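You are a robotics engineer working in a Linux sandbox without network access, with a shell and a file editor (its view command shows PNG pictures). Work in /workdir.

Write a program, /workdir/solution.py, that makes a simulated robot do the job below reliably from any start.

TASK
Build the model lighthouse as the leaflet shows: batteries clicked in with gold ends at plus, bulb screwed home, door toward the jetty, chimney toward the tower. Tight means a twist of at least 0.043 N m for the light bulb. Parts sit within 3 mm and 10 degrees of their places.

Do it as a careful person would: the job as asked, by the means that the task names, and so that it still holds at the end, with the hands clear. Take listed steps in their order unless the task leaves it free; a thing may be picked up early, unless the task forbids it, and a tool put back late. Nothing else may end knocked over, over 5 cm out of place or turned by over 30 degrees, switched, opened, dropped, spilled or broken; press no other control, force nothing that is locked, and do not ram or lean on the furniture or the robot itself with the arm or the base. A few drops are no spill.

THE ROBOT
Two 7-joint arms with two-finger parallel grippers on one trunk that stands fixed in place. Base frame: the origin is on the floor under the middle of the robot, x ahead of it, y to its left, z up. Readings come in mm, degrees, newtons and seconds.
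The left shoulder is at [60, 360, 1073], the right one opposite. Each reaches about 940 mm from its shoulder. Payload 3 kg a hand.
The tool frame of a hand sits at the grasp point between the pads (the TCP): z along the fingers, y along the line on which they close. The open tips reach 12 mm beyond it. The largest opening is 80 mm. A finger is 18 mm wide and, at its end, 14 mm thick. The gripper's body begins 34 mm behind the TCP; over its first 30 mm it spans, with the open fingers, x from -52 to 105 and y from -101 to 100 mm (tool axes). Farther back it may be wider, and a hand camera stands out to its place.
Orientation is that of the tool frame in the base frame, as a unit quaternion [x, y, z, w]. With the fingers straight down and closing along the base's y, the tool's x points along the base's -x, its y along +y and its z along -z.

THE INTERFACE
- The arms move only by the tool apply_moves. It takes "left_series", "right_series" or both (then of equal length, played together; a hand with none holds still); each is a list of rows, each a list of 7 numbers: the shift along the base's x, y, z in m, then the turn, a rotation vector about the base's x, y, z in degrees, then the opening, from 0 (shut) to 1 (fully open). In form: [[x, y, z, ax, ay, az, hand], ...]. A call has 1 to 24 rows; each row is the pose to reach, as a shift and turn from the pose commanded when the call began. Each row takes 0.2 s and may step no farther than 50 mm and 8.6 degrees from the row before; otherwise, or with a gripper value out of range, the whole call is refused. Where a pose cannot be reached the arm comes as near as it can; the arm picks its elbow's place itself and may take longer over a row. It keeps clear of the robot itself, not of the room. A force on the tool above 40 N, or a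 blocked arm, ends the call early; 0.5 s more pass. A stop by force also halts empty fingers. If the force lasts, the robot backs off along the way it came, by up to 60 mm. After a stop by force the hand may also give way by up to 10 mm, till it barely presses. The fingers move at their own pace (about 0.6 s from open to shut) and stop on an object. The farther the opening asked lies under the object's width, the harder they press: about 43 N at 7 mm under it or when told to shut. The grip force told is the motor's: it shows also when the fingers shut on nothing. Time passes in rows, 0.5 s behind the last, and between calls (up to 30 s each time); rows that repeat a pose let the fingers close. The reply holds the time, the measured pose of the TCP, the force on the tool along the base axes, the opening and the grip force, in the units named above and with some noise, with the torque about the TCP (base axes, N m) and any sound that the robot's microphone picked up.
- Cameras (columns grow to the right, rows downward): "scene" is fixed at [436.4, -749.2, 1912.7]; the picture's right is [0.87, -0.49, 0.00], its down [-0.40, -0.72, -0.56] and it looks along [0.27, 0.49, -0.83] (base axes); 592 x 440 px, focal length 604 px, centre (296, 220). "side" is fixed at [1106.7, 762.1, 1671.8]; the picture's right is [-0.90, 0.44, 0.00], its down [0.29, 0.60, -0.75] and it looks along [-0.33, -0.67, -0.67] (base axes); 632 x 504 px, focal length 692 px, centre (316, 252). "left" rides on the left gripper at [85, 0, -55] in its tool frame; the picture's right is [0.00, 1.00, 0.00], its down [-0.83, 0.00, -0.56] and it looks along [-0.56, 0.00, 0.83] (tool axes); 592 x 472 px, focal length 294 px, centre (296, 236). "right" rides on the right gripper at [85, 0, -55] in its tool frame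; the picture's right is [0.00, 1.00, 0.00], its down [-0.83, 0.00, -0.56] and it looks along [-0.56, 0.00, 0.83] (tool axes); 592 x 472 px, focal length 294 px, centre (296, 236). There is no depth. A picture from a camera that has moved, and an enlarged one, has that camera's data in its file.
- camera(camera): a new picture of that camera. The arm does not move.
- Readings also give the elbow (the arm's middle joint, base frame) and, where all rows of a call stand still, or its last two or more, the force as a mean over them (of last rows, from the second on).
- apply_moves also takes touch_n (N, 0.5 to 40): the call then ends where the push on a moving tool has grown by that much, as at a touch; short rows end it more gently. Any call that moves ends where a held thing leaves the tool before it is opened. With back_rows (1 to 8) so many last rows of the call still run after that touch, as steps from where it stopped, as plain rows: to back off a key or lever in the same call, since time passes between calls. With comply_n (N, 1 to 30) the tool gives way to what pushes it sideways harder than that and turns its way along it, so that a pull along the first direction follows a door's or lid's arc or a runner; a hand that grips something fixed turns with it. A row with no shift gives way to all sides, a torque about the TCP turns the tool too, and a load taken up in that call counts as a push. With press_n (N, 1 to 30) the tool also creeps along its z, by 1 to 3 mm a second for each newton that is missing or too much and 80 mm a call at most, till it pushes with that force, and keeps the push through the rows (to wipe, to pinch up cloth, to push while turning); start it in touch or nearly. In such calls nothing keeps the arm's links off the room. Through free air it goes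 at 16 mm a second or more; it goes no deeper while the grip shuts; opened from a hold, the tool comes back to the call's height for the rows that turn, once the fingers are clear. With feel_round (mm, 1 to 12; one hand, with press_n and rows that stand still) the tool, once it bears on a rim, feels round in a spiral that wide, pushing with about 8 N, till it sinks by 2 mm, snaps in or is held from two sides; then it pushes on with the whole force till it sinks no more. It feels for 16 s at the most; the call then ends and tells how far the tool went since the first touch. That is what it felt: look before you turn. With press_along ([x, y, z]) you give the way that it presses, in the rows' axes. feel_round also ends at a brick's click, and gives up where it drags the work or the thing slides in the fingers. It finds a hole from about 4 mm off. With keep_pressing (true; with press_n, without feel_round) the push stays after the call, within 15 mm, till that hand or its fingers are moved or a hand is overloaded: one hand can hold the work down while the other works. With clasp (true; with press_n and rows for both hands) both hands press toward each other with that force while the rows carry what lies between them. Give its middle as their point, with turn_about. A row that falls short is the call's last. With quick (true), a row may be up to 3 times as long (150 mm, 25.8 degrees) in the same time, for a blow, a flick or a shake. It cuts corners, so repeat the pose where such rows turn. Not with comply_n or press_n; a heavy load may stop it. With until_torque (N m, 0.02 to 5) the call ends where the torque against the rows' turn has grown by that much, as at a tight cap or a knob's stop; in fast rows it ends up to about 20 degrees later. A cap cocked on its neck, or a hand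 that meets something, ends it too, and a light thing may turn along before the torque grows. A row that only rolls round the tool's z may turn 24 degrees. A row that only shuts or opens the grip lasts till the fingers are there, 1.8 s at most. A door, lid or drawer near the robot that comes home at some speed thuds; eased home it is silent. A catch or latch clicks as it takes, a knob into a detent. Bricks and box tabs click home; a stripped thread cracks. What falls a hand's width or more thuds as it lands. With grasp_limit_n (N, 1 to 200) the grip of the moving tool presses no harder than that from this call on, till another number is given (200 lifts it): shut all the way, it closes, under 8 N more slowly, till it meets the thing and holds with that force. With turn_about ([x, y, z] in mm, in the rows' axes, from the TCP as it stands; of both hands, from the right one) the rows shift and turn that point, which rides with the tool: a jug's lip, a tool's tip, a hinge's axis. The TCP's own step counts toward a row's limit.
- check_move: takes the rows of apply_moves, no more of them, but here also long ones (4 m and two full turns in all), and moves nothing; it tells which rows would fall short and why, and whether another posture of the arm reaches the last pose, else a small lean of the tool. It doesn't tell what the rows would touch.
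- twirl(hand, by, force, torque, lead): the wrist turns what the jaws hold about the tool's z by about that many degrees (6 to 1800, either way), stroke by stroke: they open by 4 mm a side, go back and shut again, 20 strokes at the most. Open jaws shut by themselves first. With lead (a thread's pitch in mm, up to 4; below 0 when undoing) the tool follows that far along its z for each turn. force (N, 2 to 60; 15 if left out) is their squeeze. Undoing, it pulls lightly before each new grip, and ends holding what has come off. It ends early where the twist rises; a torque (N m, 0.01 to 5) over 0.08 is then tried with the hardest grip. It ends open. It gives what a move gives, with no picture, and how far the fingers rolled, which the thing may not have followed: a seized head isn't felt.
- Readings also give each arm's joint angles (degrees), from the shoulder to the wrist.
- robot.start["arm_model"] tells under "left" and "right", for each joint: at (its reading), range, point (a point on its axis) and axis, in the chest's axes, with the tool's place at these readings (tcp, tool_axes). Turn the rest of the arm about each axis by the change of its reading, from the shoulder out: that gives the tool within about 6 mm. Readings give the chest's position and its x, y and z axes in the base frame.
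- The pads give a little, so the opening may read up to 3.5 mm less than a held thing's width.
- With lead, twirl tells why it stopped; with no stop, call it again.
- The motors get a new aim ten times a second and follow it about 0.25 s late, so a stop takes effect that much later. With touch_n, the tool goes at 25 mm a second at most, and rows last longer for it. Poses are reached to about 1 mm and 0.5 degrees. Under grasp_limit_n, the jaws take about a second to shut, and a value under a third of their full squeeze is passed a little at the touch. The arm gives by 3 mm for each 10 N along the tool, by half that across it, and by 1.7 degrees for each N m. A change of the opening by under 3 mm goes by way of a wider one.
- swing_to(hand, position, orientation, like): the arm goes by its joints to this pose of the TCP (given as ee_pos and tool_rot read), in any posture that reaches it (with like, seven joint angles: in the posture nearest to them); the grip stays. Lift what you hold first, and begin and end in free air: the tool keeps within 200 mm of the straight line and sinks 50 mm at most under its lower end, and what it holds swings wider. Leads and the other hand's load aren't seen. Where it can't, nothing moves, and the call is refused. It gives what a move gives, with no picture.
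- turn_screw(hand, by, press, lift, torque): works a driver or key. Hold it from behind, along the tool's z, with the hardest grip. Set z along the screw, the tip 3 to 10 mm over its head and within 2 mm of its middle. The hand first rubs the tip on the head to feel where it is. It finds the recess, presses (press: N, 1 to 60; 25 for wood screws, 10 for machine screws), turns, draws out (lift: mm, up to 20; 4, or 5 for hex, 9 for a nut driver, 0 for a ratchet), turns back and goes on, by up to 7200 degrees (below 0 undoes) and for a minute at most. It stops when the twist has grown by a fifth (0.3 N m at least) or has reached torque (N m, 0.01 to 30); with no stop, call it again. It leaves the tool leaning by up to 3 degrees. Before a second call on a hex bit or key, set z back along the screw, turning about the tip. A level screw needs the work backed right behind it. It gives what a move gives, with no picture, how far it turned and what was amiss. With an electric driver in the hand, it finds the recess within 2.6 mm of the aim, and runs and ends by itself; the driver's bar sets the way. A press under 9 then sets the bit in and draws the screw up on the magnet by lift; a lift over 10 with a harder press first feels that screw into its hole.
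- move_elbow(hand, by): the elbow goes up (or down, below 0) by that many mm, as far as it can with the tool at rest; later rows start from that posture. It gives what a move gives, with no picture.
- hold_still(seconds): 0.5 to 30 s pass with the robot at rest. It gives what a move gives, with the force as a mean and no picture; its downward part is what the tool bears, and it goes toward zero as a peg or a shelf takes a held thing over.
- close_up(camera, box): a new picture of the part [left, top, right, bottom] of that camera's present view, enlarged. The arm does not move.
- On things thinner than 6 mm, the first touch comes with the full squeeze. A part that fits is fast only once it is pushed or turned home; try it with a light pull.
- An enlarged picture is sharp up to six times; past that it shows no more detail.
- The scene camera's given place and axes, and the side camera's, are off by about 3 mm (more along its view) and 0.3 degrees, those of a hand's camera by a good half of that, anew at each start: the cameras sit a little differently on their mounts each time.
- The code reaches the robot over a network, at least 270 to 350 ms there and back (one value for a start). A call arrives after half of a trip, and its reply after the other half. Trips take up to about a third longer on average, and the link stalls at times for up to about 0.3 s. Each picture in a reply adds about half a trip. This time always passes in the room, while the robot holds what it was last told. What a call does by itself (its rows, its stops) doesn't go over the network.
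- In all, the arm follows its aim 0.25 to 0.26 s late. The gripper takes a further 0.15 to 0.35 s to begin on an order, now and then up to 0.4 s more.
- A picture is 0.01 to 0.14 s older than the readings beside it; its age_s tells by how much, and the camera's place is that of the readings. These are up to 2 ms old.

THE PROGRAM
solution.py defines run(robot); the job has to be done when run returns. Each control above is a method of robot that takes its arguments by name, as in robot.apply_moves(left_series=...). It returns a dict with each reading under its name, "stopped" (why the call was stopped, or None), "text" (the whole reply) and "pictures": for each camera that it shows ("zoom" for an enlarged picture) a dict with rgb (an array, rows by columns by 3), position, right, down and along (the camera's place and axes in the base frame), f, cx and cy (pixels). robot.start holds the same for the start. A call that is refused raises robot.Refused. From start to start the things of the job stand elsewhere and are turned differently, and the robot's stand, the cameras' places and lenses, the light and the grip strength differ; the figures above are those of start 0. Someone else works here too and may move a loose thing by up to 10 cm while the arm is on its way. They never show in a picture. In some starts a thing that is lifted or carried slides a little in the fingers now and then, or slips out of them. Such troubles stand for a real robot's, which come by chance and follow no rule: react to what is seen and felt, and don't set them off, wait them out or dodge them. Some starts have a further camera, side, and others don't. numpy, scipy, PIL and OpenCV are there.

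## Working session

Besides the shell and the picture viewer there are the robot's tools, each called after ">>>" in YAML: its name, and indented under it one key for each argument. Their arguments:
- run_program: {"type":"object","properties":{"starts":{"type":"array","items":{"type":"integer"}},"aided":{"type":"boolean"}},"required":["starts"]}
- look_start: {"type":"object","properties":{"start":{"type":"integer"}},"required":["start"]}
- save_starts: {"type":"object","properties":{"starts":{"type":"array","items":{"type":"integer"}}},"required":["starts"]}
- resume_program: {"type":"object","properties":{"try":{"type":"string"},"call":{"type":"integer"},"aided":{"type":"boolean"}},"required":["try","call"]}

Start 0 reads:
time_s: 0.0
left_ee_pos: [508.0, 208.1, 1069.6]
left_tool_rot: [0.001, 1.0, 0.0, 0.0]
left_contact_force: [-0.4, 0.4, -0.1]
left_ft_torque: [-0.03, 0.03, 0.01]
left_gripper_width: 79.9
left_gripper_force: 0.0
left_joint angles: [11.1, -12.6, 7.3, 132.9, 1.8, 59.7, 17.2]
left_elbow: [70.5, 348.3, 1400.2]
right_ee_pos: [488.6, -257.5, 1032.3]
right_tool_rot: [0.0, 1.0, 0.0, 0.0]
right_contact_force: [1.0, 0.2, -0.3]
right_ft_torque: [-0.04, 0.02, -0.01]
right_gripper_width: 79.7
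right_gripper_force: 0.0
right_joint angles: [5.8, -15.8, 7.4, 141.8, 2.5, 53.8, 11.6]
right_elbow: [52.5, -351.9, 1398.3]
chest position: [-0.2, -0.0, 1073.1]
chest axes: [[1.0, -0.0004, 0.0], [0.0004, 1.0, 0.0], [0.0, 0.0, 1.0]]
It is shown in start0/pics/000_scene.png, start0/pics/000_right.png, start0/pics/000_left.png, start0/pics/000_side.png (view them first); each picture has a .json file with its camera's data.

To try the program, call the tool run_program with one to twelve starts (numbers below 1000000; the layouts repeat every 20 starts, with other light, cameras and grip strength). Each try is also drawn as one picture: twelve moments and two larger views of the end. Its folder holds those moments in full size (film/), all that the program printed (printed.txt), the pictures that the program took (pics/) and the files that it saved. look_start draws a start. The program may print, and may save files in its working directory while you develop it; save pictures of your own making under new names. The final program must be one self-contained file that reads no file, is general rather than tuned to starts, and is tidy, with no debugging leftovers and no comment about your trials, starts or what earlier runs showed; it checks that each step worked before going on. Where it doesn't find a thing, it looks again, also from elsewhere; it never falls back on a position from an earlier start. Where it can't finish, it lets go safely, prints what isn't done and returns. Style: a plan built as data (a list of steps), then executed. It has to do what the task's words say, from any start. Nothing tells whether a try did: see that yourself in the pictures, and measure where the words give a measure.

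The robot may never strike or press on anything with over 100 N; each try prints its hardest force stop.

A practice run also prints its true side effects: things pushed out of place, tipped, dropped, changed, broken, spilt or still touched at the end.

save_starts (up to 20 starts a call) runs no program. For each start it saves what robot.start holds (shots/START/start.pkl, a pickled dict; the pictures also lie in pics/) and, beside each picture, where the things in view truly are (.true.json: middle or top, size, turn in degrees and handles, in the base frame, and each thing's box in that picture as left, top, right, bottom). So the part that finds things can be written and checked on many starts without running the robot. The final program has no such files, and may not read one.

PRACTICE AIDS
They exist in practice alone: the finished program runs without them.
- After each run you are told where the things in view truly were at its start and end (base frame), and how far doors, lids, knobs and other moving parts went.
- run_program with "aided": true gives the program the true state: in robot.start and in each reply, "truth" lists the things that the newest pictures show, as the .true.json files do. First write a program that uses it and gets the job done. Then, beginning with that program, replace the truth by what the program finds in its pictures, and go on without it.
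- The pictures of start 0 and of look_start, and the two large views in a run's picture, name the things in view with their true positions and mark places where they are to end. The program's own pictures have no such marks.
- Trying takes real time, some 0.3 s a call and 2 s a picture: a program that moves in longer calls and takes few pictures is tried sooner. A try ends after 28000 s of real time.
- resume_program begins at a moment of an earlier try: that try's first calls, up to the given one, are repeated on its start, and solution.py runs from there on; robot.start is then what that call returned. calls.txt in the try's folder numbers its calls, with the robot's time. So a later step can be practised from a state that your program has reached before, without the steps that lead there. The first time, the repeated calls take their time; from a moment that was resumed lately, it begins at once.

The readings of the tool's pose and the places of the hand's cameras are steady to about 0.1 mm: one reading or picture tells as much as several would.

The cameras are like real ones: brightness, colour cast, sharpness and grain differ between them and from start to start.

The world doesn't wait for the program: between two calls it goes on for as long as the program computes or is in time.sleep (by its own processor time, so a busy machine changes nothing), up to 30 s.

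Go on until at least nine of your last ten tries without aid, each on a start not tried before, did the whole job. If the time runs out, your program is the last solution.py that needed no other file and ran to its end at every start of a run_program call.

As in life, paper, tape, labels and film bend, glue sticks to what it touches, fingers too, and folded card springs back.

```bash
cd /workdir; ls -laR . | head -50; nproc; free -g; python3 -V; python3 -c "import cv2, scipy, numpy; print(cv2.__version__, scipy.__version__, numpy.__version__)"; for f in start0/pics/*.json; do echo $f; cat $f; echo; done
```

```text
.:
total 16
drwxr-xr-x  4 agent agent 4096 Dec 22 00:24 .
drwxr-xr-x 22 root  root  4096 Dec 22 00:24 ..
drwxr-xr-x  2 agent agent 4096 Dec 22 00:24 pics
drwxr-xr-x  3 agent agent 4096 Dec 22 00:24 start0

./pics:
total 8
drwxr-xr-x 2 agent agent 4096 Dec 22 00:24 .
drwxr-xr-x 4 agent agent 4096 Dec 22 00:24 ..

./start0:
total 12
drwxr-xr-x 3 agent agent 4096 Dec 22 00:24 .
drwxr-xr-x 4 agent agent 4096 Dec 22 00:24 ..
drwxr-xr-x 2 agent agent 4096 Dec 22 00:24 pics

./start0/pics:
total 1592
drwxr-xr-x 2 agent agent   4096 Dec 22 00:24 .
drwxr-xr-x 3 agent agent   4096 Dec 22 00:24 ..
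-rw-r--r-- 1 agent agent    195 Jan  1  1970 000_left.json
-rw-r--r-- 1 agent agent 339607 Jan  1  1970 000_left.png
-rw-r--r-- 1 agent agent    196 Jan  1  1970 000_right.json
-rw-r--r-- 1 agent agent 354266 Jan  1  1970 000_right.png
-rw-r--r-- 1 agent agent    196 Jan  1  1970 000_scene.json
-rw-r--r-- 1 agent agent 397475 Jan  1  1970 000_scene.png
-rw-r--r-- 1 agent agent    195 Jan  1  1970 000_side.json
-rw-r--r-- 1 agent agent 505458 Jan  1  1970 000_side.png
2
               total        used        free      shared  buff/cache   available
Mem:               3           0           3           0           0           3
Swap:              0           0           0
Python 3.13.15
4.12.0 1.16.1 2.3.5
start0/pics/000_left.json
{"position": [422.2, 207.6, 1124.8], "right": [-0.0002, 1.0, -0.0012], "down": [0.8263, 0.0008, 0.5632], "along": [0.5632, -0.0009, -0.8263], "f": 294.0, "cx": 296.0, "cy": 236.0, "age_s": 0.039}
start0/pics/000_right.json
{"position": [403.2, -256.5, 1087.0], "right": [-0.0002, 1.0, -0.0011], "down": [0.8262, 0.0008, 0.5633], "along": [0.5633, -0.0008, -0.8262], "f": 294.0, "cx": 296.0, "cy": 236.0, "age_s": 0.044}
start0/pics/000_scene.json
{"position": [436.4, -749.2, 1912.7], "right": [0.8743, -0.4854, 0.0], "down": [-0.4019, -0.7237, -0.561], "along": [0.2723, 0.4904, -0.8278], "f": 604.4, "cx": 296.0, "cy": 220.0, "age_s": 0.091}
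start0/pics/000_side.json
{"position": [1106.7, 762.1, 1671.8], "right": [-0.899, 0.4379, 0.0], "down": [0.2913, 0.5979, -0.7468], "along": [-0.327, -0.6713, -0.6651], "f": 692.4, "cx": 316.0, "cy": 252.0, "age_s": 0.093}
```

View /workdir/start0/pics/000_scene.png

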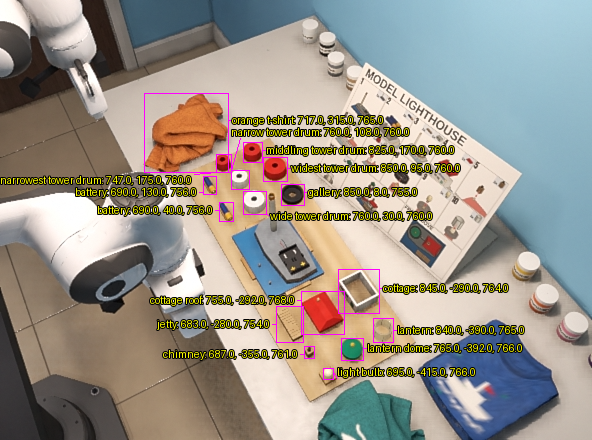

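View /workdir/start0/pics/000_right.png

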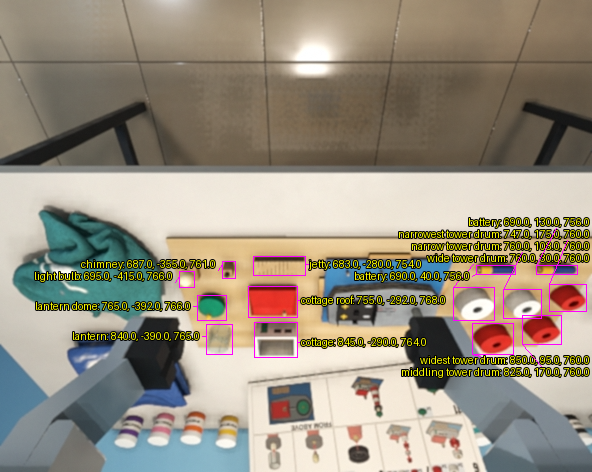

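View /workdir/start0/pics/000_left.png

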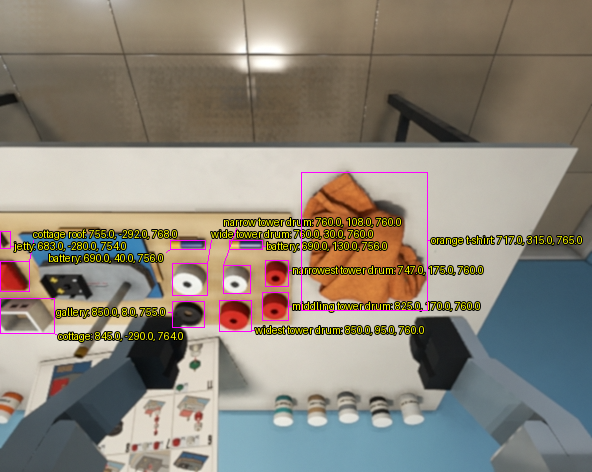

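View /workdir/start0/pics/000_side.png

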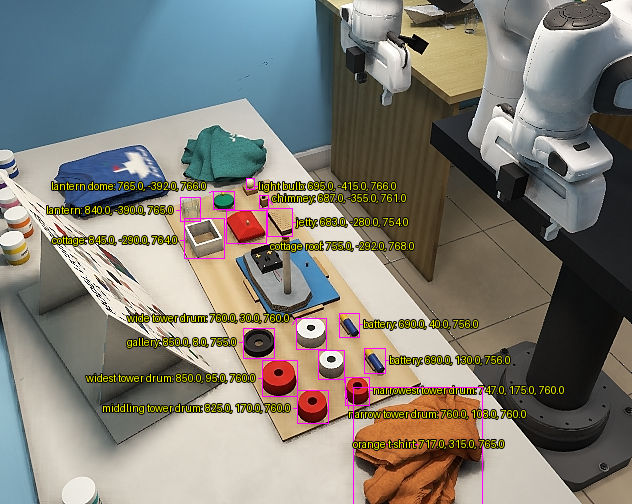

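>>> save_starts:
  starts: [0,1,2,3,4,5,6,7,8,9,10,11,12,13,14,15,16,17,18,19]

```text
shots/0: start.pkl, pics/000_scene.true.json, pics/000_right.true.json, pics/000_left.true.json, pics/000_side.true.json
shots/1: start.pkl, pics/000_scene.true.json, pics/000_right.true.json, pics/000_left.true.json, pics/000_side.true.json
shots/2: start.pkl, pics/000_scene.true.json, pics/000_right.true.json, pics/000_left.true.json, pics/000_side.true.json
shots/3: start.pkl, pics/000_scene.true.json, pics/000_right.true.json, pics/000_left.true.json, pics/000_side.true.json
shots/4: start.pkl, pics/000_scene.true.json, pics/000_right.true.json, pics/000_left.true.json, pics/000_side.true.json
shots/5: start.pkl, pics/000_scene.true.json, pics/000_right.true.json, pics/000_left.true.json, pics/000_side.true.json
shots/6: start.pkl, pics/000_scene.true.json, pics/000_right.true.json, pics/000_left.true.json, pics/000_side.true.json
shots/7: start.pkl, pics/000_scene.true.json, pics/000_right.true.json, pics/000_left.true.json, pics/000_side.true.json
shots/8: start.pkl, pics/000_scene.true.json, pics/000_right.true.json, pics/000_left.true.json, pics/000_side.true.json
shots/9: start.pkl, pics/000_scene.true.json, pics/000_right.true.json, pics/000_left.true.json, pics/000_side.true.json
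shots/10: start.pkl, pics/000_scene.true.json, pics/000_right.true.json, pics/000_left.true.json, pics/000_side.true.json
shots/11: start.pkl, pics/000_scene.true.json, pics/000_right.true.json, pics/000_left.true.json, pics/000_side.true.json
shots/12: start.pkl, pics/000_scene.true.json, pics/000_right.true.json, pics/000_left.true.json, pics/000_side.true.json
shots/13: start.pkl, pics/000_scene.true.json, pics/000_right.true.json, pics/000_left.true.json, pics/000_side.true.json
shots/14: start.pkl, pics/000_scene.true.json, pics/000_right.true.json, pics/000_left.true.json, pics/000_side.true.json
shots/15: start.pkl, pics/000_scene.true.json, pics/000_right.true.json, pics/000_left.true.json, pics/000_side.true.json
shots/16: start.pkl, pics/000_scene.true.json, pics/000_right.true.json, pics/000_left.true.json, pics/000_side.true.json
shots/17: start.pkl, pics/000_scene.true.json, pics/000_right.true.json, pics/000_left.true.json, pics/000_side.true.json
shots/18: start.pkl, pics/000_scene.true.json, pics/000_right.true.json, pics/000_left.true.json, pics/000_side.true.json
shots/19: start.pkl, pics/000_scene.true.json, pics/000_right.true.json, pics/000_left.true.json, pics/000_side.true.json
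```

```bash
cd /workdir; ls shots/0 shots/0/pics; cat shots/0/pics/000_scene.true.json; echo; python3 -c "
import pickle
s=pickle.load(open('shots/0/start.pkl','rb'))
for k,v in s.items():
    if k=='pictures':
        for c,p in v.items(): print(c,{a:(b.shape if a=='rgb' else b) for a,b in p.items()})
    else: print(k,':',v)
"
```

```text
shots/0:
pics
start.pkl

shots/0/pics:
000_left.json
000_left.png
000_left.true.json
000_right.json
000_right.png
000_right.true.json
000_scene.json
000_scene.png
000_scene.true.json
000_side.json
000_side.png
000_side.true.json
{"time_s": 0.0, "things": [{"name": "cottage", "centre": [845.0, -290.0, 764.0], "size": [70.0, 56.0, 32.0], "yaw": -90.0, "tilt": 0, "foot_top_z": [748.0, 780.0], "box": [338, 269, 379, 313]}, {"name": "cottage roof", "centre": [755.0, -292.0, 768.0], "size": [76.0, 58.0, 40.0], "yaw": -90.0, "tilt": 0, "foot_top_z": [748.0, 788.0], "box": [301, 291, 344, 334]}, {"name": "chimney", "centre": [687.0, -355.0, 761.0], "size": [14.0, 14.0, 26.0], "yaw": -90.0, "tilt": 0, "foot_top_z": [748.0, 774.0], "box": [304, 346, 314, 358]}, {"name": "jetty", "centre": [683.0, -280.0, 754.0], "size": [74.0, 24.0, 13.0], "yaw": -90.0, "tilt": 0, "foot_top_z": [748.0, 761.0], "box": [276, 306, 303, 342]}, {"name": "widest tower drum", "centre": [850.0, 95.0, 760.0], "size": [58.0, 58.0, 24.0], "yaw": -90.0, "tilt": 0, "foot_top_z": [748.0, 772.0], "box": [263, 157, 287, 181]}, {"name": "wide tower drum", "centre": [760.0, 30.0, 760.0], "size": [53.0, 53.0, 24.0], "yaw": -90.0, "tilt": 0, "foot_top_z": [748.0, 772.0], "box": [243, 191, 266, 214]}, {"name": "middling tower drum", "centre": [825.0, 170.0, 760.0], "size": [48.0, 48.0, 24.0], "yaw": -90.0, "tilt": 0, "foot_top_z": [748.0, 772.0], "box": [243, 142, 262, 162]}, {"name":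 "narrow tower drum", "centre": [760.0, 108.0, 760.0], "size": [44.0, 44.0, 24.0], "yaw": -90.0, "tilt": 0, "foot_top_z": [748.0, 772.0], "box": [231, 170, 249, 189]}, {"name": "narrowest tower drum", "centre": [747.0, 175.0, 760.0], "size": [39.0, 39.0, 24.0], "yaw": -90.0, "tilt": 0, "foot_top_z": [748.0, 772.0], "box": [216, 154, 231, 172]}, {"name": "gallery", "centre": [850.0, 8.0, 755.0], "size": [54.0, 54.0, 15.0], "yaw": -90.0, "tilt": 0, "foot_top_z": [748.0, 763.0], "box": [281, 184, 304, 205]}, {"name": "lantern", "centre": [840.0, -390.0, 765.0], "size": [38.0, 38.0, 34.0], "yaw": -90.0, "tilt": 0, "foot_top_z": [748.0, 782.0], "box": [373, 318, 393, 342]}, {"name": "lantern dome", "centre": [765.0, -392.0, 766.0], "size": [42.0, 42.0, 37.0], "yaw": -90.0, "tilt": 0, "foot_top_z": [748.0, 785.0], "box": [341, 338, 363, 360]}, {"name": "battery", "centre": [690.0, 130.0, 756.0], "size": [50.0, 14.0, 14.0], "yaw": -90.0, "tilt": 0, "foot_top_z": [749.0, 763.0], "box": [203, 176, 216, 194]}, {"name": "battery", "centre": [690.0, 40.0, 756.0], "size": [50.0, 14.0, 14.0], "yaw": -90.0, "tilt": 0, "foot_top_z": [749.0, 763.0], "box": [219, 202, 233, 221]}, {"name": "light bulb", "centre": [695.0, -415.0, 766.0], "size": [17.0, 17.0, 30.0], "yaw": -90.0, "tilt": 0, "foot_top_z": [751.0, 781.0], "box": [323, 368, 333, 379]}, {"name": "orange t-shirt", "centre": [717.0, 315.0, 765.0], "corners": [[645.0, 215.0, 749.0], [824.0, 337.0, 758.0], [780.0, 433.0, 745.0], [576.0, 275.0, 750.0]], "top_z": 813.0, "box": [144, 93, 228, 172]}]}
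stopped : None
text : time_s: 0.0
left_ee_pos: [508.0, 208.1, 1069.6]
left_tool_rot: [0.001, 1.0, 0.0, 0.0]
left_contact_force: [-0.4, 0.4, -0.1]
left_ft_torque: [-0.03, 0.03, 0.01]
left_gripper_width: 79.9
left_gripper_force: 0.0
left_joint angles: [11.1, -12.6, 7.3, 132.9, 1.8, 59.7, 17.2]
left_elbow: [70.5, 348.3, 1400.2]
right_ee_pos: [488.6, -257.5, 1032.3]
right_tool_rot: [0.0, 1.0, 0.0, 0.0]
right_contact_force: [1.0, 0.2, -0.3]
right_ft_torque: [-0.04, 0.02, -0.01]
right_gripper_width: 79.7
right_gripper_force: 0.0
right_joint angles: [5.8, -15.8, 7.4, 141.8, 2.5, 53.8, 11.6]
right_elbow: [52.5, -351.9, 1398.3]
chest position: [-0.2, -0.0, 1073.1]
chest axes: [[1.0, -0.0004, 0.0], [0.0004, 1.0, 0.0], [0.0, 0.0, 1.0]]
time_s : 0.0
left_ee_pos : [508.0, 208.1, 1069.6]
left_tool_rot : [0.001, 1.0, 0.0, 0.0]
left_contact_force : [-0.4, 0.4, -0.1]
left_ft_torque : [-0.03, 0.03, 0.01]
left_gripper_width : 79.9
left_gripper_force : 0.0
left_joint angles : [11.1, -12.6, 7.3, 132.9, 1.8, 59.7, 17.2]
left_elbow : [70.5, 348.3, 1400.2]
right_ee_pos : [488.6, -257.5, 1032.3]
right_tool_rot : [0.0, 1.0, 0.0, 0.0]
right_contact_force : [1.0, 0.2, -0.3]
right_ft_torque : [-0.04, 0.02, -0.01]
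right_gripper_width : 79.7
right_gripper_force : 0.0
right_joint angles : [5.8, -15.8, 7.4, 141.8, 2.5, 53.8, 11.6]
right_elbow : [52.5, -351.9, 1398.3]
chest position : [-0.2, -0.0, 1073.1]
chest axes : [[1.0, -0.0004, 0.0], [0.0004, 1.0, 0.0], [0.0, 0.0, 1.0]]
scene {'position': array([ 436.4, -749.2, 1912.7]), 'right': array([ 0.8743, -0.4854,  0.    ]), 'down': array([-0.4019, -0.7237, -0.561 ]), 'along': array([ 0.2723,  0.4904, -0.8278]), 'f': 604.4, 'cx': 296.0, 'cy': 220.0, 'age_s': 0.091, 'rgb': (440, 592, 3)}
right {'position': array([ 403.2, -256.5, 1087. ]), 'right': array([-2.0e-04,  1.0e+00, -1.1e-03]), 'down': array([8.262e-01, 8.000e-04, 5.633e-01]), 'along': array([ 5.633e-01, -8.000e-04, -8.262e-01]), 'f': 294.0, 'cx': 296.0, 'cy': 236.0, 'age_s': 0.044, 'rgb': (472, 592, 3)}
left {'position': array([ 422.2,  207.6, 1124.8]), 'right': array([-2.0e-04,  1.0e+00, -1.2e-03]), 'down': array([8.263e-01, 8.000e-04, 5.632e-01]), 'along': array([ 0.5632, -0.0009, -0.8263]), 'f': 294.0, 'cx': 296.0, 'cy': 236.0, 'age_s': 0.039, 'rgb': (472, 592, 3)}
side {'position': array([1106.7,  762.1, 1671.8]), 'right': array([-0.899 ,  0.4379,  0.    ]), 'down': array([ 0.2913,  0.5979, -0.7468]), 'along': array([-0.327 , -0.6713, -0.6651]), 'f': 692.4, 'cx': 316.0, 'cy': 252.0, 'age_s': 0.093, 'rgb': (504, 632, 3)}
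arm_model : {'left': {'at': [11.08, -12.63, 7.29, 132.9, 1.84, 59.65, 17.24], 'range': [[-164.0, 164.0], [-99.0, 99.0], [-164.0, 164.0], [6.0, 174.0], [-164.0, 164.0], [-33.0, 179.0], [-209.0, 119.0]], 'point': [[60.0, 360.0, 0.0], [60.0, 360.0, 0.0], [-7.8, 373.3, 308.4], [68.5, 347.7, 326.2], [424.0, 234.4, 203.4], [424.0, 234.4, 203.4], [508.0, 208.3, 96.4]], 'axis': [[0.0, 0.0, -1.0], [0.1922, 0.9814, 0.0], [0.2146, -0.042, -0.9758], [0.3122, 0.9496, 0.0278], [-0.8241, 0.2562, 0.5053], [0.2969, 0.9549, 0.0], [0.0, 0.0, 1.0]], 'slides': [False, False, False, False, False, False, False], 'tcp': [508.0, 208.3, -3.6], 'tool_axes': [[-1.0, 0.0005, 0.0], [0.0005, 1.0, 0.0], [0.0, 0.0, -1.0]]}, 'right': {'at': [5.84, -15.76, 7.45, 141.83, 2.5, 53.82, 11.56], 'range': [[-164.0, 164.0], [-99.0, 99.0], [-164.0, 164.0], [6.0, 174.0], [-164.0, 164.0], [-33.0, 179.0], [-209.0, 119.0]], 'point': [[60.0, -360.0, 0.0], [60.0, -360.0, 0.0], [-25.4, -368.7, 304.1], [51.9, -350.1, 326.3], [402.5, -274.9, 166.2], [402.5, -274.9, 166.2], [488.7, -257.3, 59.2]], 'axis': [[0.0, 0.0, 1.0], [-0.1017, 0.9948, 0.0], [-0.2702, -0.0276, 0.9624], [-0.225, 0.9737, -0.0352], [0.7909, 0.1614, -0.5903], [-0.1999, 0.9798, 0.0], [0.0, 0.0, -1.0]], 'slides': [False, False, False, False, False, False, False], 'tcp': [488.7, -257.3, -40.8], 'tool_axes': [[-1.0, 0.0004, 0.0], [0.0004, 1.0, 0.0], [0.0, 0.0, -1.0]]}}
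```

```bash
cd /workdir; python3 -c "
import pickle, json, numpy as np, cv2
ims=[]
for i in range(20):
    s=pickle.load(open(f'shots/{i}/start.pkl','rb'))
    print(i, list(s['pictures']), s['left_ee_pos'], s['right_ee_pos'], s['chest position'], s['arm_model']['left']['point'][0], {c:(p['rgb'].shape,p['f'],np.round(p['position'])) for c,p in s['pictures'].items() if c in('scene','left')})
    im=s['pictures']['scene']['rgb'][:,:,::-1].copy()
    im=cv2.resize(im,(592,440))
    cv2.putText(im,str(i),(5,25),0,0.8,(0,255,255),2)
    ims.append(im)
import os; os.makedirs('v',exist_ok=True)
for k in range(0,20,6):
    g=ims[k:k+6]
    while len(g)<6: g.append(g[0]*0)
    cv2.imwrite(f'v/scenes{k}.png',np.vstack([np.hstack(g[:3]),np.hstack(g[3:])]))
"
```

```text
0 ['scene', 'right', 'left', 'side'] [508.0, 208.1, 1069.6] [488.6, -257.5, 1032.3] [-0.2, -0.0, 1073.1] [60.0, 360.0, 0.0] {'scene': ((440, 592, 3), 604.4, array([ 436., -749., 1913.])), 'left': ((472, 592, 3), 294.0, array([ 422.,  208., 1125.]))}
1 ['scene', 'right', 'left', 'side'] [627.2, 264.7, 1012.9] [607.2, -295.9, 1064.8] [-0.0, -0.1, 1072.8] [60.0, 360.0, 0.0] {'scene': ((440, 592, 3), 449.5, array([ 675., -605., 1578.])), 'left': ((472, 592, 3), 294.0, array([ 543.,  266., 1068.]))}
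2 ['scene', 'right', 'left', 'side'] [592.9, 142.6, 1044.8] [488.3, -313.4, 1002.7] [-0.1, -0.2, 1073.0] [60.0, 360.0, 0.0] {'scene': ((440, 592, 3), 549.9, array([ 580.,  605., 1337.])), 'left': ((472, 592, 3), 294.0, array([ 507.,  142., 1100.]))}
3 ['scene', 'right', 'left', 'side'] [491.7, 214.9, 1067.5] [593.3, -263.9, 1061.3] [-0.1, 0.0, 1073.1] [60.0, 360.0, 0.0] {'scene': ((440, 592, 3), 597.9, array([ 473.,  587., 1381.])), 'left': ((472, 592, 3), 294.0, array([ 408.,  215., 1123.]))}
4 ['scene', 'right', 'left', 'side'] [647.5, 151.4, 1023.5] [516.3, -270.0, 1062.6] [0.2, 0.1, 1073.2] [60.0, 360.0, 0.0] {'scene': ((440, 592, 3), 510.2, array([ 447., -709., 1482.])), 'left': ((472, 592, 3), 294.0, array([ 561.,  151., 1079.]))}
5 ['scene', 'right', 'left', 'side'] [679.2, 163.0, 1082.9] [635.2, -260.2, 1032.6] [0.0, -0.1, 1072.9] [60.0, 360.0, 0.0] {'scene': ((440, 592, 3), 490.5, array([ 870., -685., 1508.])), 'left': ((472, 592, 3), 294.0, array([ 593.,  162., 1138.]))}
6 ['scene', 'right', 'left', 'side'] [639.0, 217.8, 1077.2] [491.7, -277.1, 1035.0] [-0.0, 0.1, 1073.1] [60.0, 360.0, 0.0] {'scene': ((440, 592, 3), 604.4, array([ 368., -764., 1863.])), 'left': ((472, 592, 3), 294.0, array([ 553.,  217., 1133.]))}
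7 ['scene', 'right', 'left', 'side'] [571.8, 217.0, 1077.2] [511.4, -227.7, 1091.3] [-0.2, -0.1, 1072.8] [60.0, 360.0, 0.0] {'scene': ((440, 592, 3), 511.9, array([ 723., -820., 1353.])), 'left': ((472, 592, 3), 294.0, array([ 487.,  218., 1132.]))}
8 ['scene', 'right', 'left', 'side'] [546.8, 172.8, 1036.8] [501.0, -309.8, 1088.0] [0.0, 0.1, 1072.9] [60.0, 360.0, 0.0] {'scene': ((440, 592, 3), 524.7, array([ 445., -772., 1366.])), 'left': ((472, 592, 3), 294.0, array([ 462.,  172., 1092.]))}
9 ['scene', 'right', 'left', 'side'] [559.5, 198.1, 1035.6] [342.4, -670.5, 1013.3] [-0.0, -0.0, 1073.0] [60.0, 360.0, 0.0] {'scene': ((440, 592, 3), 554.3, array([  573., -1108.,  1422.])), 'left': ((472, 592, 3), 294.0, array([ 474.,  198., 1091.]))}
10 ['scene', 'right', 'left', 'side'] [557.1, 178.2, 1100.8] [504.5, -230.2, 1088.1] [-0.1, 0.0, 1073.0] [60.0, 360.0, 0.0] {'scene': ((440, 592, 3), 512.5, array([ 629.,  354., 1605.])), 'left': ((472, 592, 3), 294.0, array([ 473.,  178., 1156.]))}
11 ['scene', 'right', 'left', 'side'] [571.6, 174.7, 1067.8] [507.6, -274.4, 1014.3] [0.0, 0.1, 1073.1] [60.0, 360.0, 0.0] {'scene': ((440, 592, 3), 499.6, array([ 560., -777., 1415.])), 'left': ((472, 592, 3), 294.0, array([ 487.,  176., 1124.]))}
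12 ['scene', 'right', 'left', 'side'] [589.5, 237.5, 1056.7] [490.7, -256.5, 1090.0] [-0.0, -0.0, 1073.1] [60.0, 360.0, 0.0] {'scene': ((440, 592, 3), 490.1, array([ 444., -647., 1483.])), 'left': ((472, 592, 3), 294.0, array([ 504.,  238., 1112.]))}
13 ['scene', 'right', 'left', 'side'] [509.5, 177.4, 1006.2] [523.0, -271.1, 1018.4] [0.0, -0.1, 1073.0] [60.0, 360.0, 0.0] {'scene': ((440, 592, 3), 506.0, array([ 528., -774., 1426.])), 'left': ((472, 592, 3), 294.0, array([ 424.,  176., 1062.]))}
14 ['scene', 'right', 'left', 'side'] [614.7, 141.2, 1071.0] [342.7, -670.5, 1041.8] [-0.1, -0.0, 1072.9] [60.0, 360.0, 0.0] {'scene': ((440, 592, 3), 604.4, array([ 241., -882., 1565.])), 'left': ((472, 592, 3), 294.0, array([ 529.,  140., 1126.]))}
15 ['scene', 'right', 'left', 'side'] [629.9, 199.5, 1055.8] [487.4, -283.2, 1014.6] [0.2, -0.0, 1073.0] [60.0, 360.0, 0.0] {'scene': ((440, 592, 3), 458.0, array([1036., -598., 1512.])), 'left': ((472, 592, 3), 294.0, array([ 544.,  200., 1111.]))}
16 ['scene', 'right', 'left', 'side'] [590.5, 144.3, 1098.8] [466.6, -304.4, 1087.7] [-0.2, 0.1, 1073.0] [60.0, 360.0, 0.0] {'scene': ((440, 592, 3), 604.4, array([ 658.,  877., 1563.])), 'left': ((472, 592, 3), 294.0, array([ 506.,  144., 1154.]))}
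17 ['scene', 'right', 'left', 'side'] [508.8, 123.0, 1001.9] [522.5, -253.8, 1060.2] [-0.0, 0.3, 1073.1] [60.0, 360.0, 0.0] {'scene': ((440, 592, 3), 527.3, array([ 568.,  462., 1505.])), 'left': ((472, 592, 3), 294.0, array([ 423.,  123., 1057.]))}
18 ['scene', 'right', 'left', 'side'] [533.4, 145.4, 1032.4] [529.5, -284.6, 1055.3] [0.1, -0.0, 1072.9] [60.0, 360.0, 0.0] {'scene': ((440, 592, 3), 563.7, array([ 528.,  594., 1357.])), 'left': ((472, 592, 3), 294.0, array([ 449.,  146., 1088.]))}
19 ['scene', 'right', 'left', 'side'] [557.7, 170.7, 1090.0] [471.2, -279.2, 1021.3] [-0.1, 0.0, 1073.0] [60.0, 360.0, 0.0] {'scene': ((440, 592, 3), 494.2, array([ 451., -655., 1501.])), 'left': ((472, 592, 3), 294.0, array([ 472.,  170., 1145.]))}
```

View /workdir/v/scenes0.png

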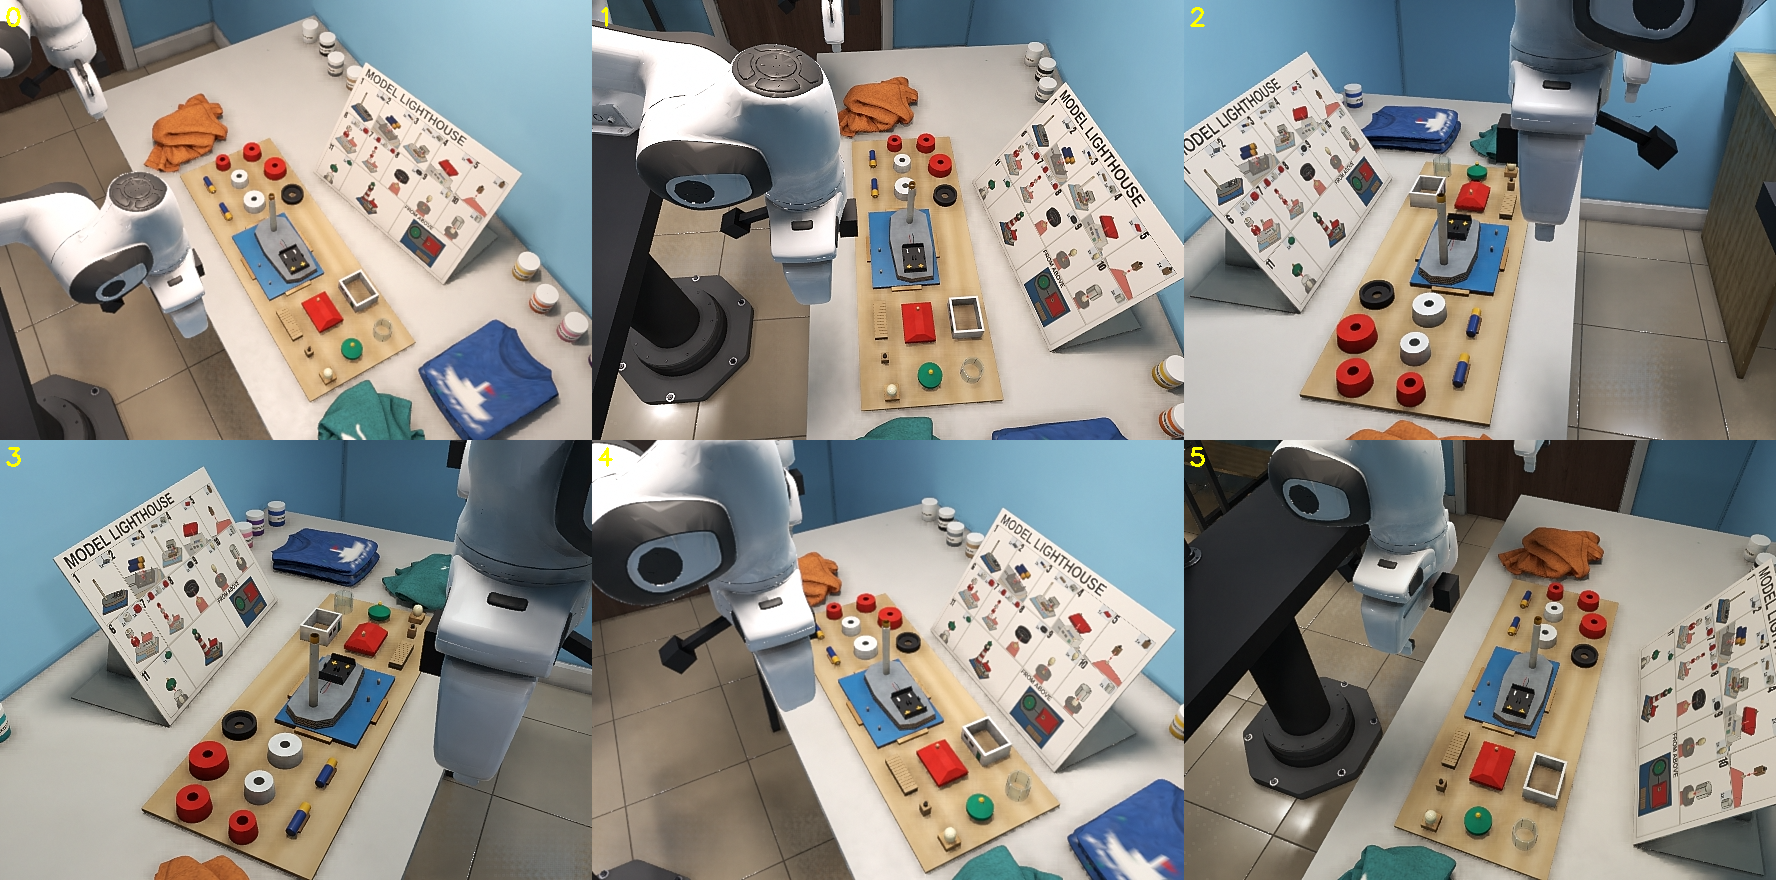

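View /workdir/v/scenes6.png

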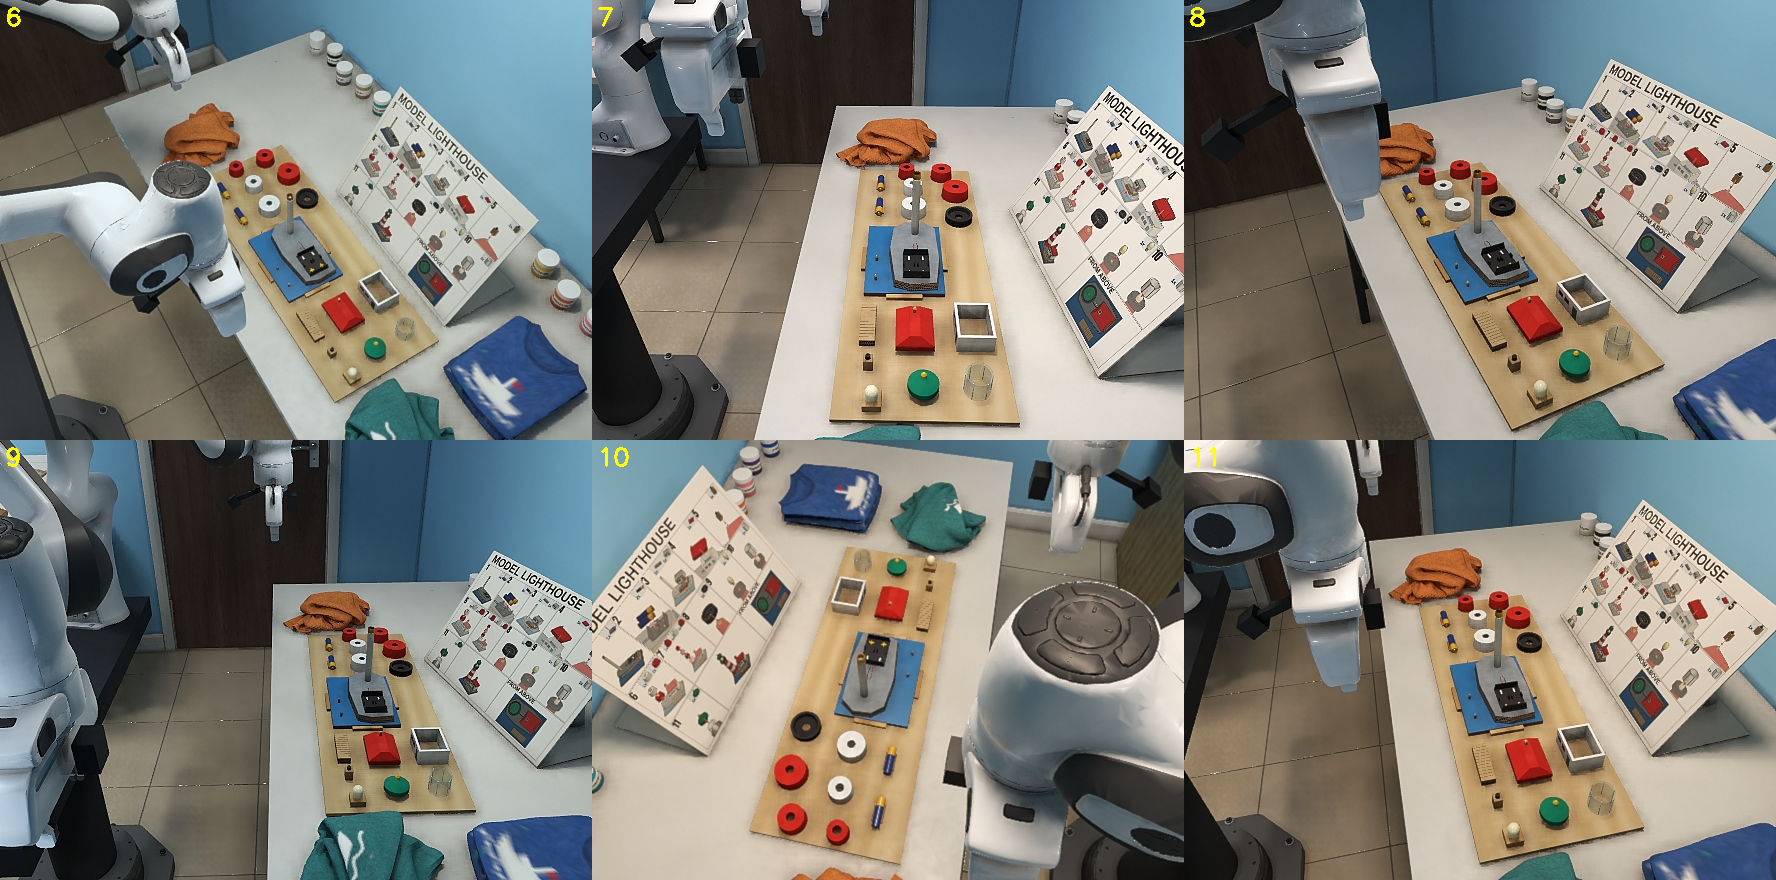

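View /workdir/v/scenes12.png

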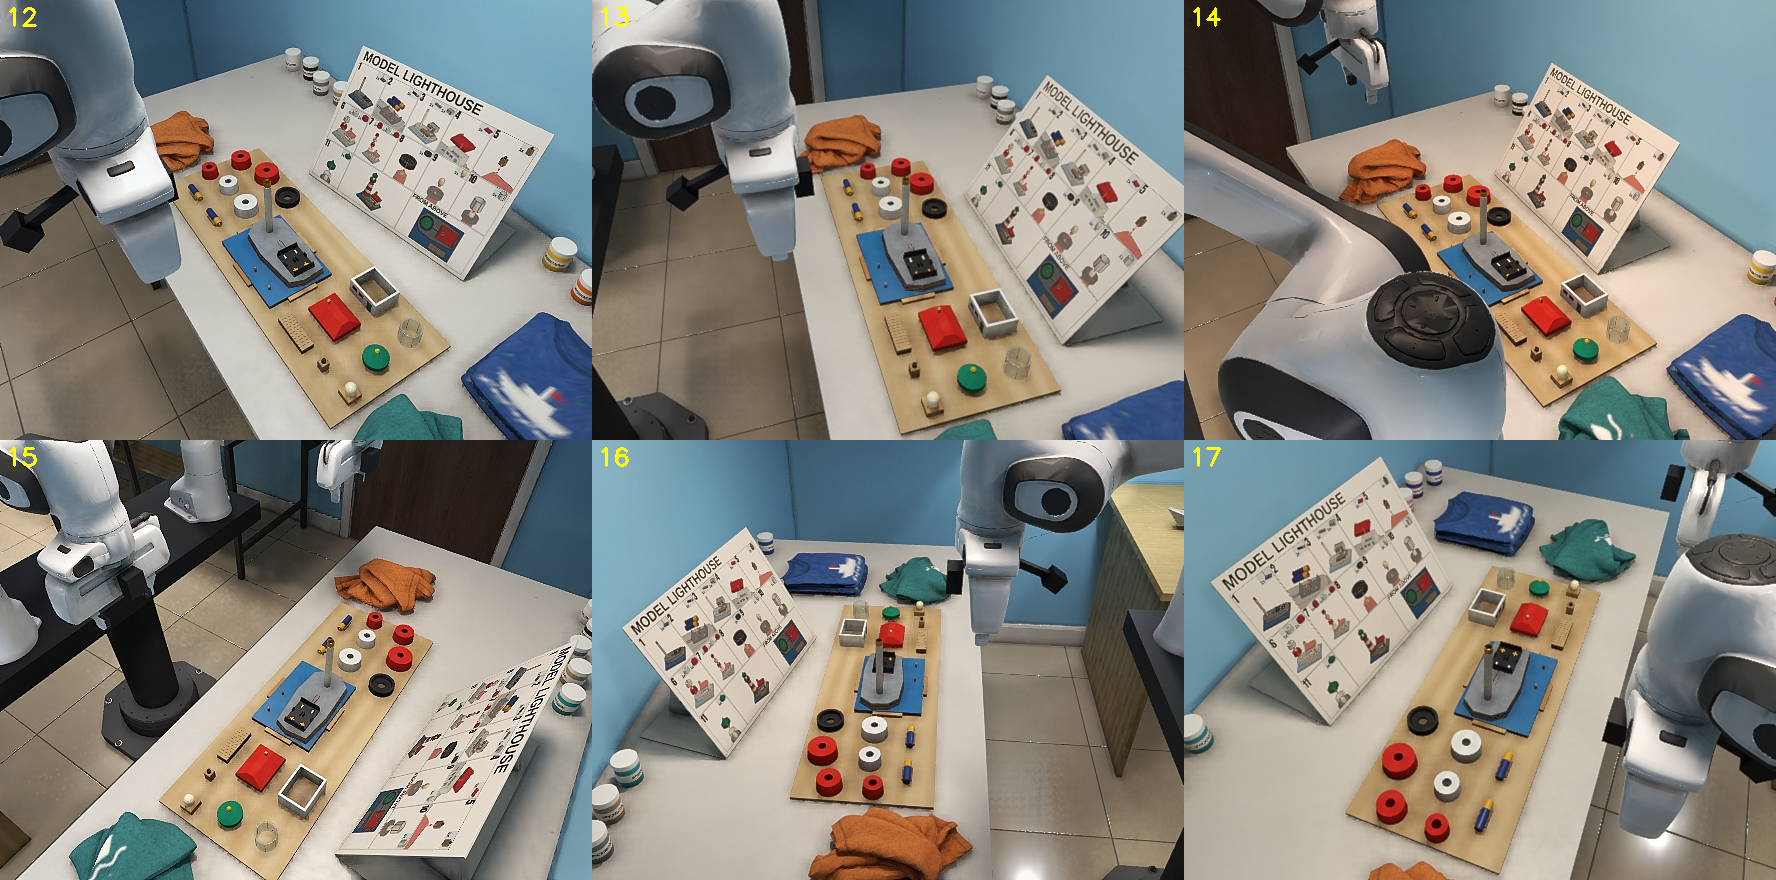

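```bash
cd /workdir; python3 -c "
import pickle, json, numpy as np, glob
T={}
for i in range(20):
    d={}
    for f in glob.glob(f'shots/{i}/pics/*.true.json'):
        for t in json.load(open(f))['things']:
            n=t['name']
            if n=='battery': n+= '_%d'%0 if False else ''
            d[(n,tuple(t['centre']) if n=='battery' else 0)]=t
    T[i]=d
    c=d[('cottage',0)]
    o=np.array(c['centre']); a=np.radians(c['yaw']); R=np.array([[np.cos(a),np.sin(a),0],[-np.sin(a),np.cos(a),0],[0,0,1]])
    print(i,c['centre'],c['yaw'],' '.join('%s%s/%d'%(k[0][:4],np.round(R@(np.array(t['centre'])-o))[:2].astype(int).tolist(),t.get('yaw',0)-c['yaw']) for k,t in sorted(d.items()) if 'yaw' in t).replace(', ',','))
print(set(k[0] for i in T for k in T[i]))
"
```

```text
0 [845.0, -290.0, 764.0] -90.0 batt[-330,-155]/0 batt[-420,-155]/0 chim[65,-158]/0 cott[0,0]/0 cott[2,-90]/0 gall[-298,5]/0 jett[-10,-162]/0 lant[100,-5]/0 lant[102,-80]/0 ligh[125,-150]/0 midd[-460,-20]/0 narr[-398,-85]/0 narr[-465,-98]/0 wide[-320,-85]/0 wide[-385,5]/0
1 [845.0, -290.0, 764.0] -90.0 batt[-330,-155]/0 batt[-420,-155]/0 chim[65,-158]/0 cott[0,0]/0 cott[2,-90]/0 gall[-298,5]/0 jett[-10,-162]/0 lant[100,-5]/0 lant[102,-80]/0 ligh[125,-150]/0 midd[-460,-20]/0 narr[-398,-85]/0 narr[-465,-98]/0 wide[-320,-85]/0 wide[-385,5]/0
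2 [845.0, -290.0, 764.0] -90.0 batt[-330,-155]/0 batt[-420,-155]/0 chim[65,-158]/0 cott[0,0]/0 cott[2,-90]/0 gall[-298,5]/0 jett[-10,-162]/0 lant[100,-5]/0 lant[102,-80]/0 ligh[125,-150]/0 midd[-460,-20]/0 narr[-398,-85]/0 narr[-465,-98]/0 wide[-320,-85]/0 wide[-385,5]/0
3 [845.0, -290.0, 764.0] -90.0 batt[-330,-155]/0 batt[-420,-155]/0 chim[65,-158]/0 cott[0,0]/0 cott[2,-90]/0 gall[-298,5]/0 jett[-10,-162]/0 lant[100,-5]/0 lant[102,-80]/0 ligh[125,-150]/0 midd[-460,-20]/0 mode[-170,-105]/0 narr[-398,-85]/0 narr[-465,-98]/0 wide[-320,-85]/0 wide[-385,5]/0
4 [845.0, -290.0, 764.0] -90.0 batt[-330,-155]/0 batt[-420,-155]/0 chim[65,-158]/0 cott[0,0]/0 cott[2,-90]/0 gall[-298,5]/0 jett[-10,-162]/0 lant[100,-5]/0 lant[102,-80]/0 ligh[125,-150]/0 midd[-460,-20]/0 narr[-398,-85]/0 narr[-465,-98]/0 wide[-320,-85]/0 wide[-385,5]/0
5 [845.0, -290.0, 764.0] -90.0 batt[-330,-155]/0 batt[-420,-155]/0 chim[65,-158]/0 cott[0,0]/0 cott[2,-90]/0 gall[-298,5]/0 jett[-10,-162]/0 lant[100,-5]/0 lant[102,-80]/0 ligh[125,-150]/0 midd[-460,-20]/0 mode[-170,-105]/0 narr[-398,-85]/0 narr[-465,-98]/0 wide[-320,-85]/0 wide[-385,5]/0
6 [845.0, -290.0, 764.0] -90.0 batt[-330,-155]/0 batt[-420,-155]/0 chim[65,-158]/0 cott[0,0]/0 cott[2,-90]/0 gall[-298,5]/0 jett[-10,-162]/0 lant[100,-5]/0 lant[102,-80]/0 ligh[125,-150]/0 midd[-460,-20]/0 narr[-398,-85]/0 narr[-465,-98]/0 wide[-320,-85]/0 wide[-385,5]/0
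7 [845.0, -290.0, 764.0] -90.0 batt[-330,-155]/0 batt[-420,-155]/0 chim[65,-158]/0 cott[0,0]/0 cott[2,-90]/0 gall[-298,5]/0 jett[-10,-162]/0 lant[100,-5]/0 lant[102,-80]/0 ligh[125,-150]/0 midd[-460,-20]/0 narr[-398,-85]/0 narr[-465,-98]/0 wide[-320,-85]/0 wide[-385,5]/0
8 [845.0, -290.0, 764.0] -90.0 batt[-330,-155]/0 batt[-420,-155]/0 chim[65,-158]/0 cott[0,0]/0 cott[2,-90]/0 gall[-298,5]/0 jett[-10,-162]/0 lant[100,-5]/0 lant[102,-80]/0 ligh[125,-150]/0 midd[-460,-20]/0 narr[-398,-85]/0 narr[-465,-98]/0 wide[-320,-85]/0 wide[-385,5]/0
9 [845.0, -290.0, 764.0] -90.0 batt[-330,-155]/0 batt[-420,-155]/0 chim[65,-158]/0 cott[0,0]/0 cott[2,-90]/0 gall[-298,5]/0 jett[-10,-162]/0 lant[100,-5]/0 lant[102,-80]/0 ligh[125,-150]/0 midd[-460,-20]/0 narr[-398,-85]/0 narr[-465,-98]/0 wide[-320,-85]/0 wide[-385,5]/0
10 [845.0, -290.0, 764.0] -90.0 batt[-330,-155]/0 batt[-420,-155]/0 chim[65,-158]/0 cott[0,0]/0 cott[2,-90]/0 gall[-298,5]/0 jett[-10,-162]/0 lant[100,-5]/0 lant[102,-80]/0 ligh[125,-150]/0 midd[-460,-20]/0 narr[-398,-85]/0 narr[-465,-98]/0 wide[-320,-85]/0 wide[-385,5]/0
11 [845.0, -290.0, 764.0] -90.0 batt[-330,-155]/0 batt[-420,-155]/0 chim[65,-158]/0 cott[0,0]/0 cott[2,-90]/0 gall[-298,5]/0 jett[-10,-162]/0 lant[100,-5]/0 lant[102,-80]/0 ligh[125,-150]/0 midd[-460,-20]/0 narr[-398,-85]/0 narr[-465,-98]/0 wide[-320,-85]/0 wide[-385,5]/0
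12 [845.0, -290.0, 764.0] -90.0 batt[-330,-155]/0 batt[-420,-155]/0 chim[65,-158]/0 cott[0,0]/0 cott[2,-90]/0 gall[-298,5]/0 jett[-10,-162]/0 lant[100,-5]/0 lant[102,-80]/0 ligh[125,-150]/0 midd[-460,-20]/0 narr[-398,-85]/0 narr[-465,-98]/0 wide[-320,-85]/0 wide[-385,5]/0
13 [845.0, -290.0, 764.0] -90.0 batt[-330,-155]/0 batt[-420,-155]/0 chim[65,-158]/0 cott[0,0]/0 cott[2,-90]/0 gall[-298,5]/0 jett[-10,-162]/0 lant[100,-5]/0 lant[102,-80]/0 ligh[125,-150]/0 midd[-460,-20]/0 narr[-398,-85]/0 narr[-465,-98]/0 wide[-320,-85]/0 wide[-385,5]/0
14 [845.0, -290.0, 764.0] -90.0 batt[-330,-155]/0 batt[-420,-155]/0 chim[65,-158]/0 cott[0,0]/0 cott[2,-90]/0 gall[-298,5]/0 jett[-10,-162]/0 lant[100,-5]/0 lant[102,-80]/0 ligh[125,-150]/0 midd[-460,-20]/0 narr[-398,-85]/0 narr[-465,-98]/0 wide[-320,-85]/0 wide[-385,5]/0
15 [845.0, -290.0, 764.0] -90.0 batt[-330,-155]/0 batt[-420,-155]/0 chim[65,-158]/0 cott[0,0]/0 cott[2,-90]/0 gall[-298,5]/0 jett[-10,-162]/0 lant[100,-5]/0 lant[102,-80]/0 ligh[125,-150]/0 midd[-460,-20]/0 narr[-398,-85]/0 narr[-465,-98]/0 wide[-320,-85]/0 wide[-385,5]/0
16 [845.0, -290.0, 764.0] -90.0 batt[-330,-155]/0 batt[-420,-155]/0 chim[65,-158]/0 cott[0,0]/0 cott[2,-90]/0 gall[-298,5]/0 jett[-10,-162]/0 lant[100,-5]/0 lant[102,-80]/0 ligh[125,-150]/0 midd[-460,-20]/0 narr[-398,-85]/0 narr[-465,-98]/0 wide[-320,-85]/0 wide[-385,5]/0
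17 [845.0, -290.0, 764.0] -90.0 batt[-330,-155]/0 batt[-420,-155]/0 chim[65,-158]/0 cott[0,0]/0 cott[2,-90]/0 gall[-298,5]/0 jett[-10,-162]/0 lant[100,-5]/0 lant[102,-80]/0 ligh[125,-150]/0 midd[-460,-20]/0 narr[-398,-85]/0 narr[-465,-98]/0 wide[-320,-85]/0 wide[-385,5]/0
18 [845.0, -290.0, 764.0] -90.0 batt[-330,-155]/0 batt[-420,-155]/0 chim[65,-158]/0 cott[0,0]/0 cott[2,-90]/0 gall[-298,5]/0 jett[-10,-162]/0 lant[100,-5]/0 lant[102,-80]/0 ligh[125,-150]/0 midd[-460,-20]/0 narr[-398,-85]/0 narr[-465,-98]/0 wide[-320,-85]/0 wide[-385,5]/0
19 [845.0, -290.0, 764.0] -90.0 batt[-330,-155]/0 batt[-420,-155]/0 chim[65,-158]/0 cott[0,0]/0 cott[2,-90]/0 gall[-298,5]/0 jett[-10,-162]/0 lant[100,-5]/0 lant[102,-80]/0 ligh[125,-150]/0 midd[-460,-20]/0 narr[-398,-85]/0 narr[-465,-98]/0 wide[-320,-85]/0 wide[-385,5]/0
{'chimney', 'cottage', 'lantern dome', 'cottage roof', 'narrowest tower drum', 'middling tower drum', 'narrow tower drum', 'jetty', 'widest tower drum', 'lantern', 'light bulb', 'gallery', 'model island', 'battery', 'wide tower drum', 'orange t-shirt'}
```

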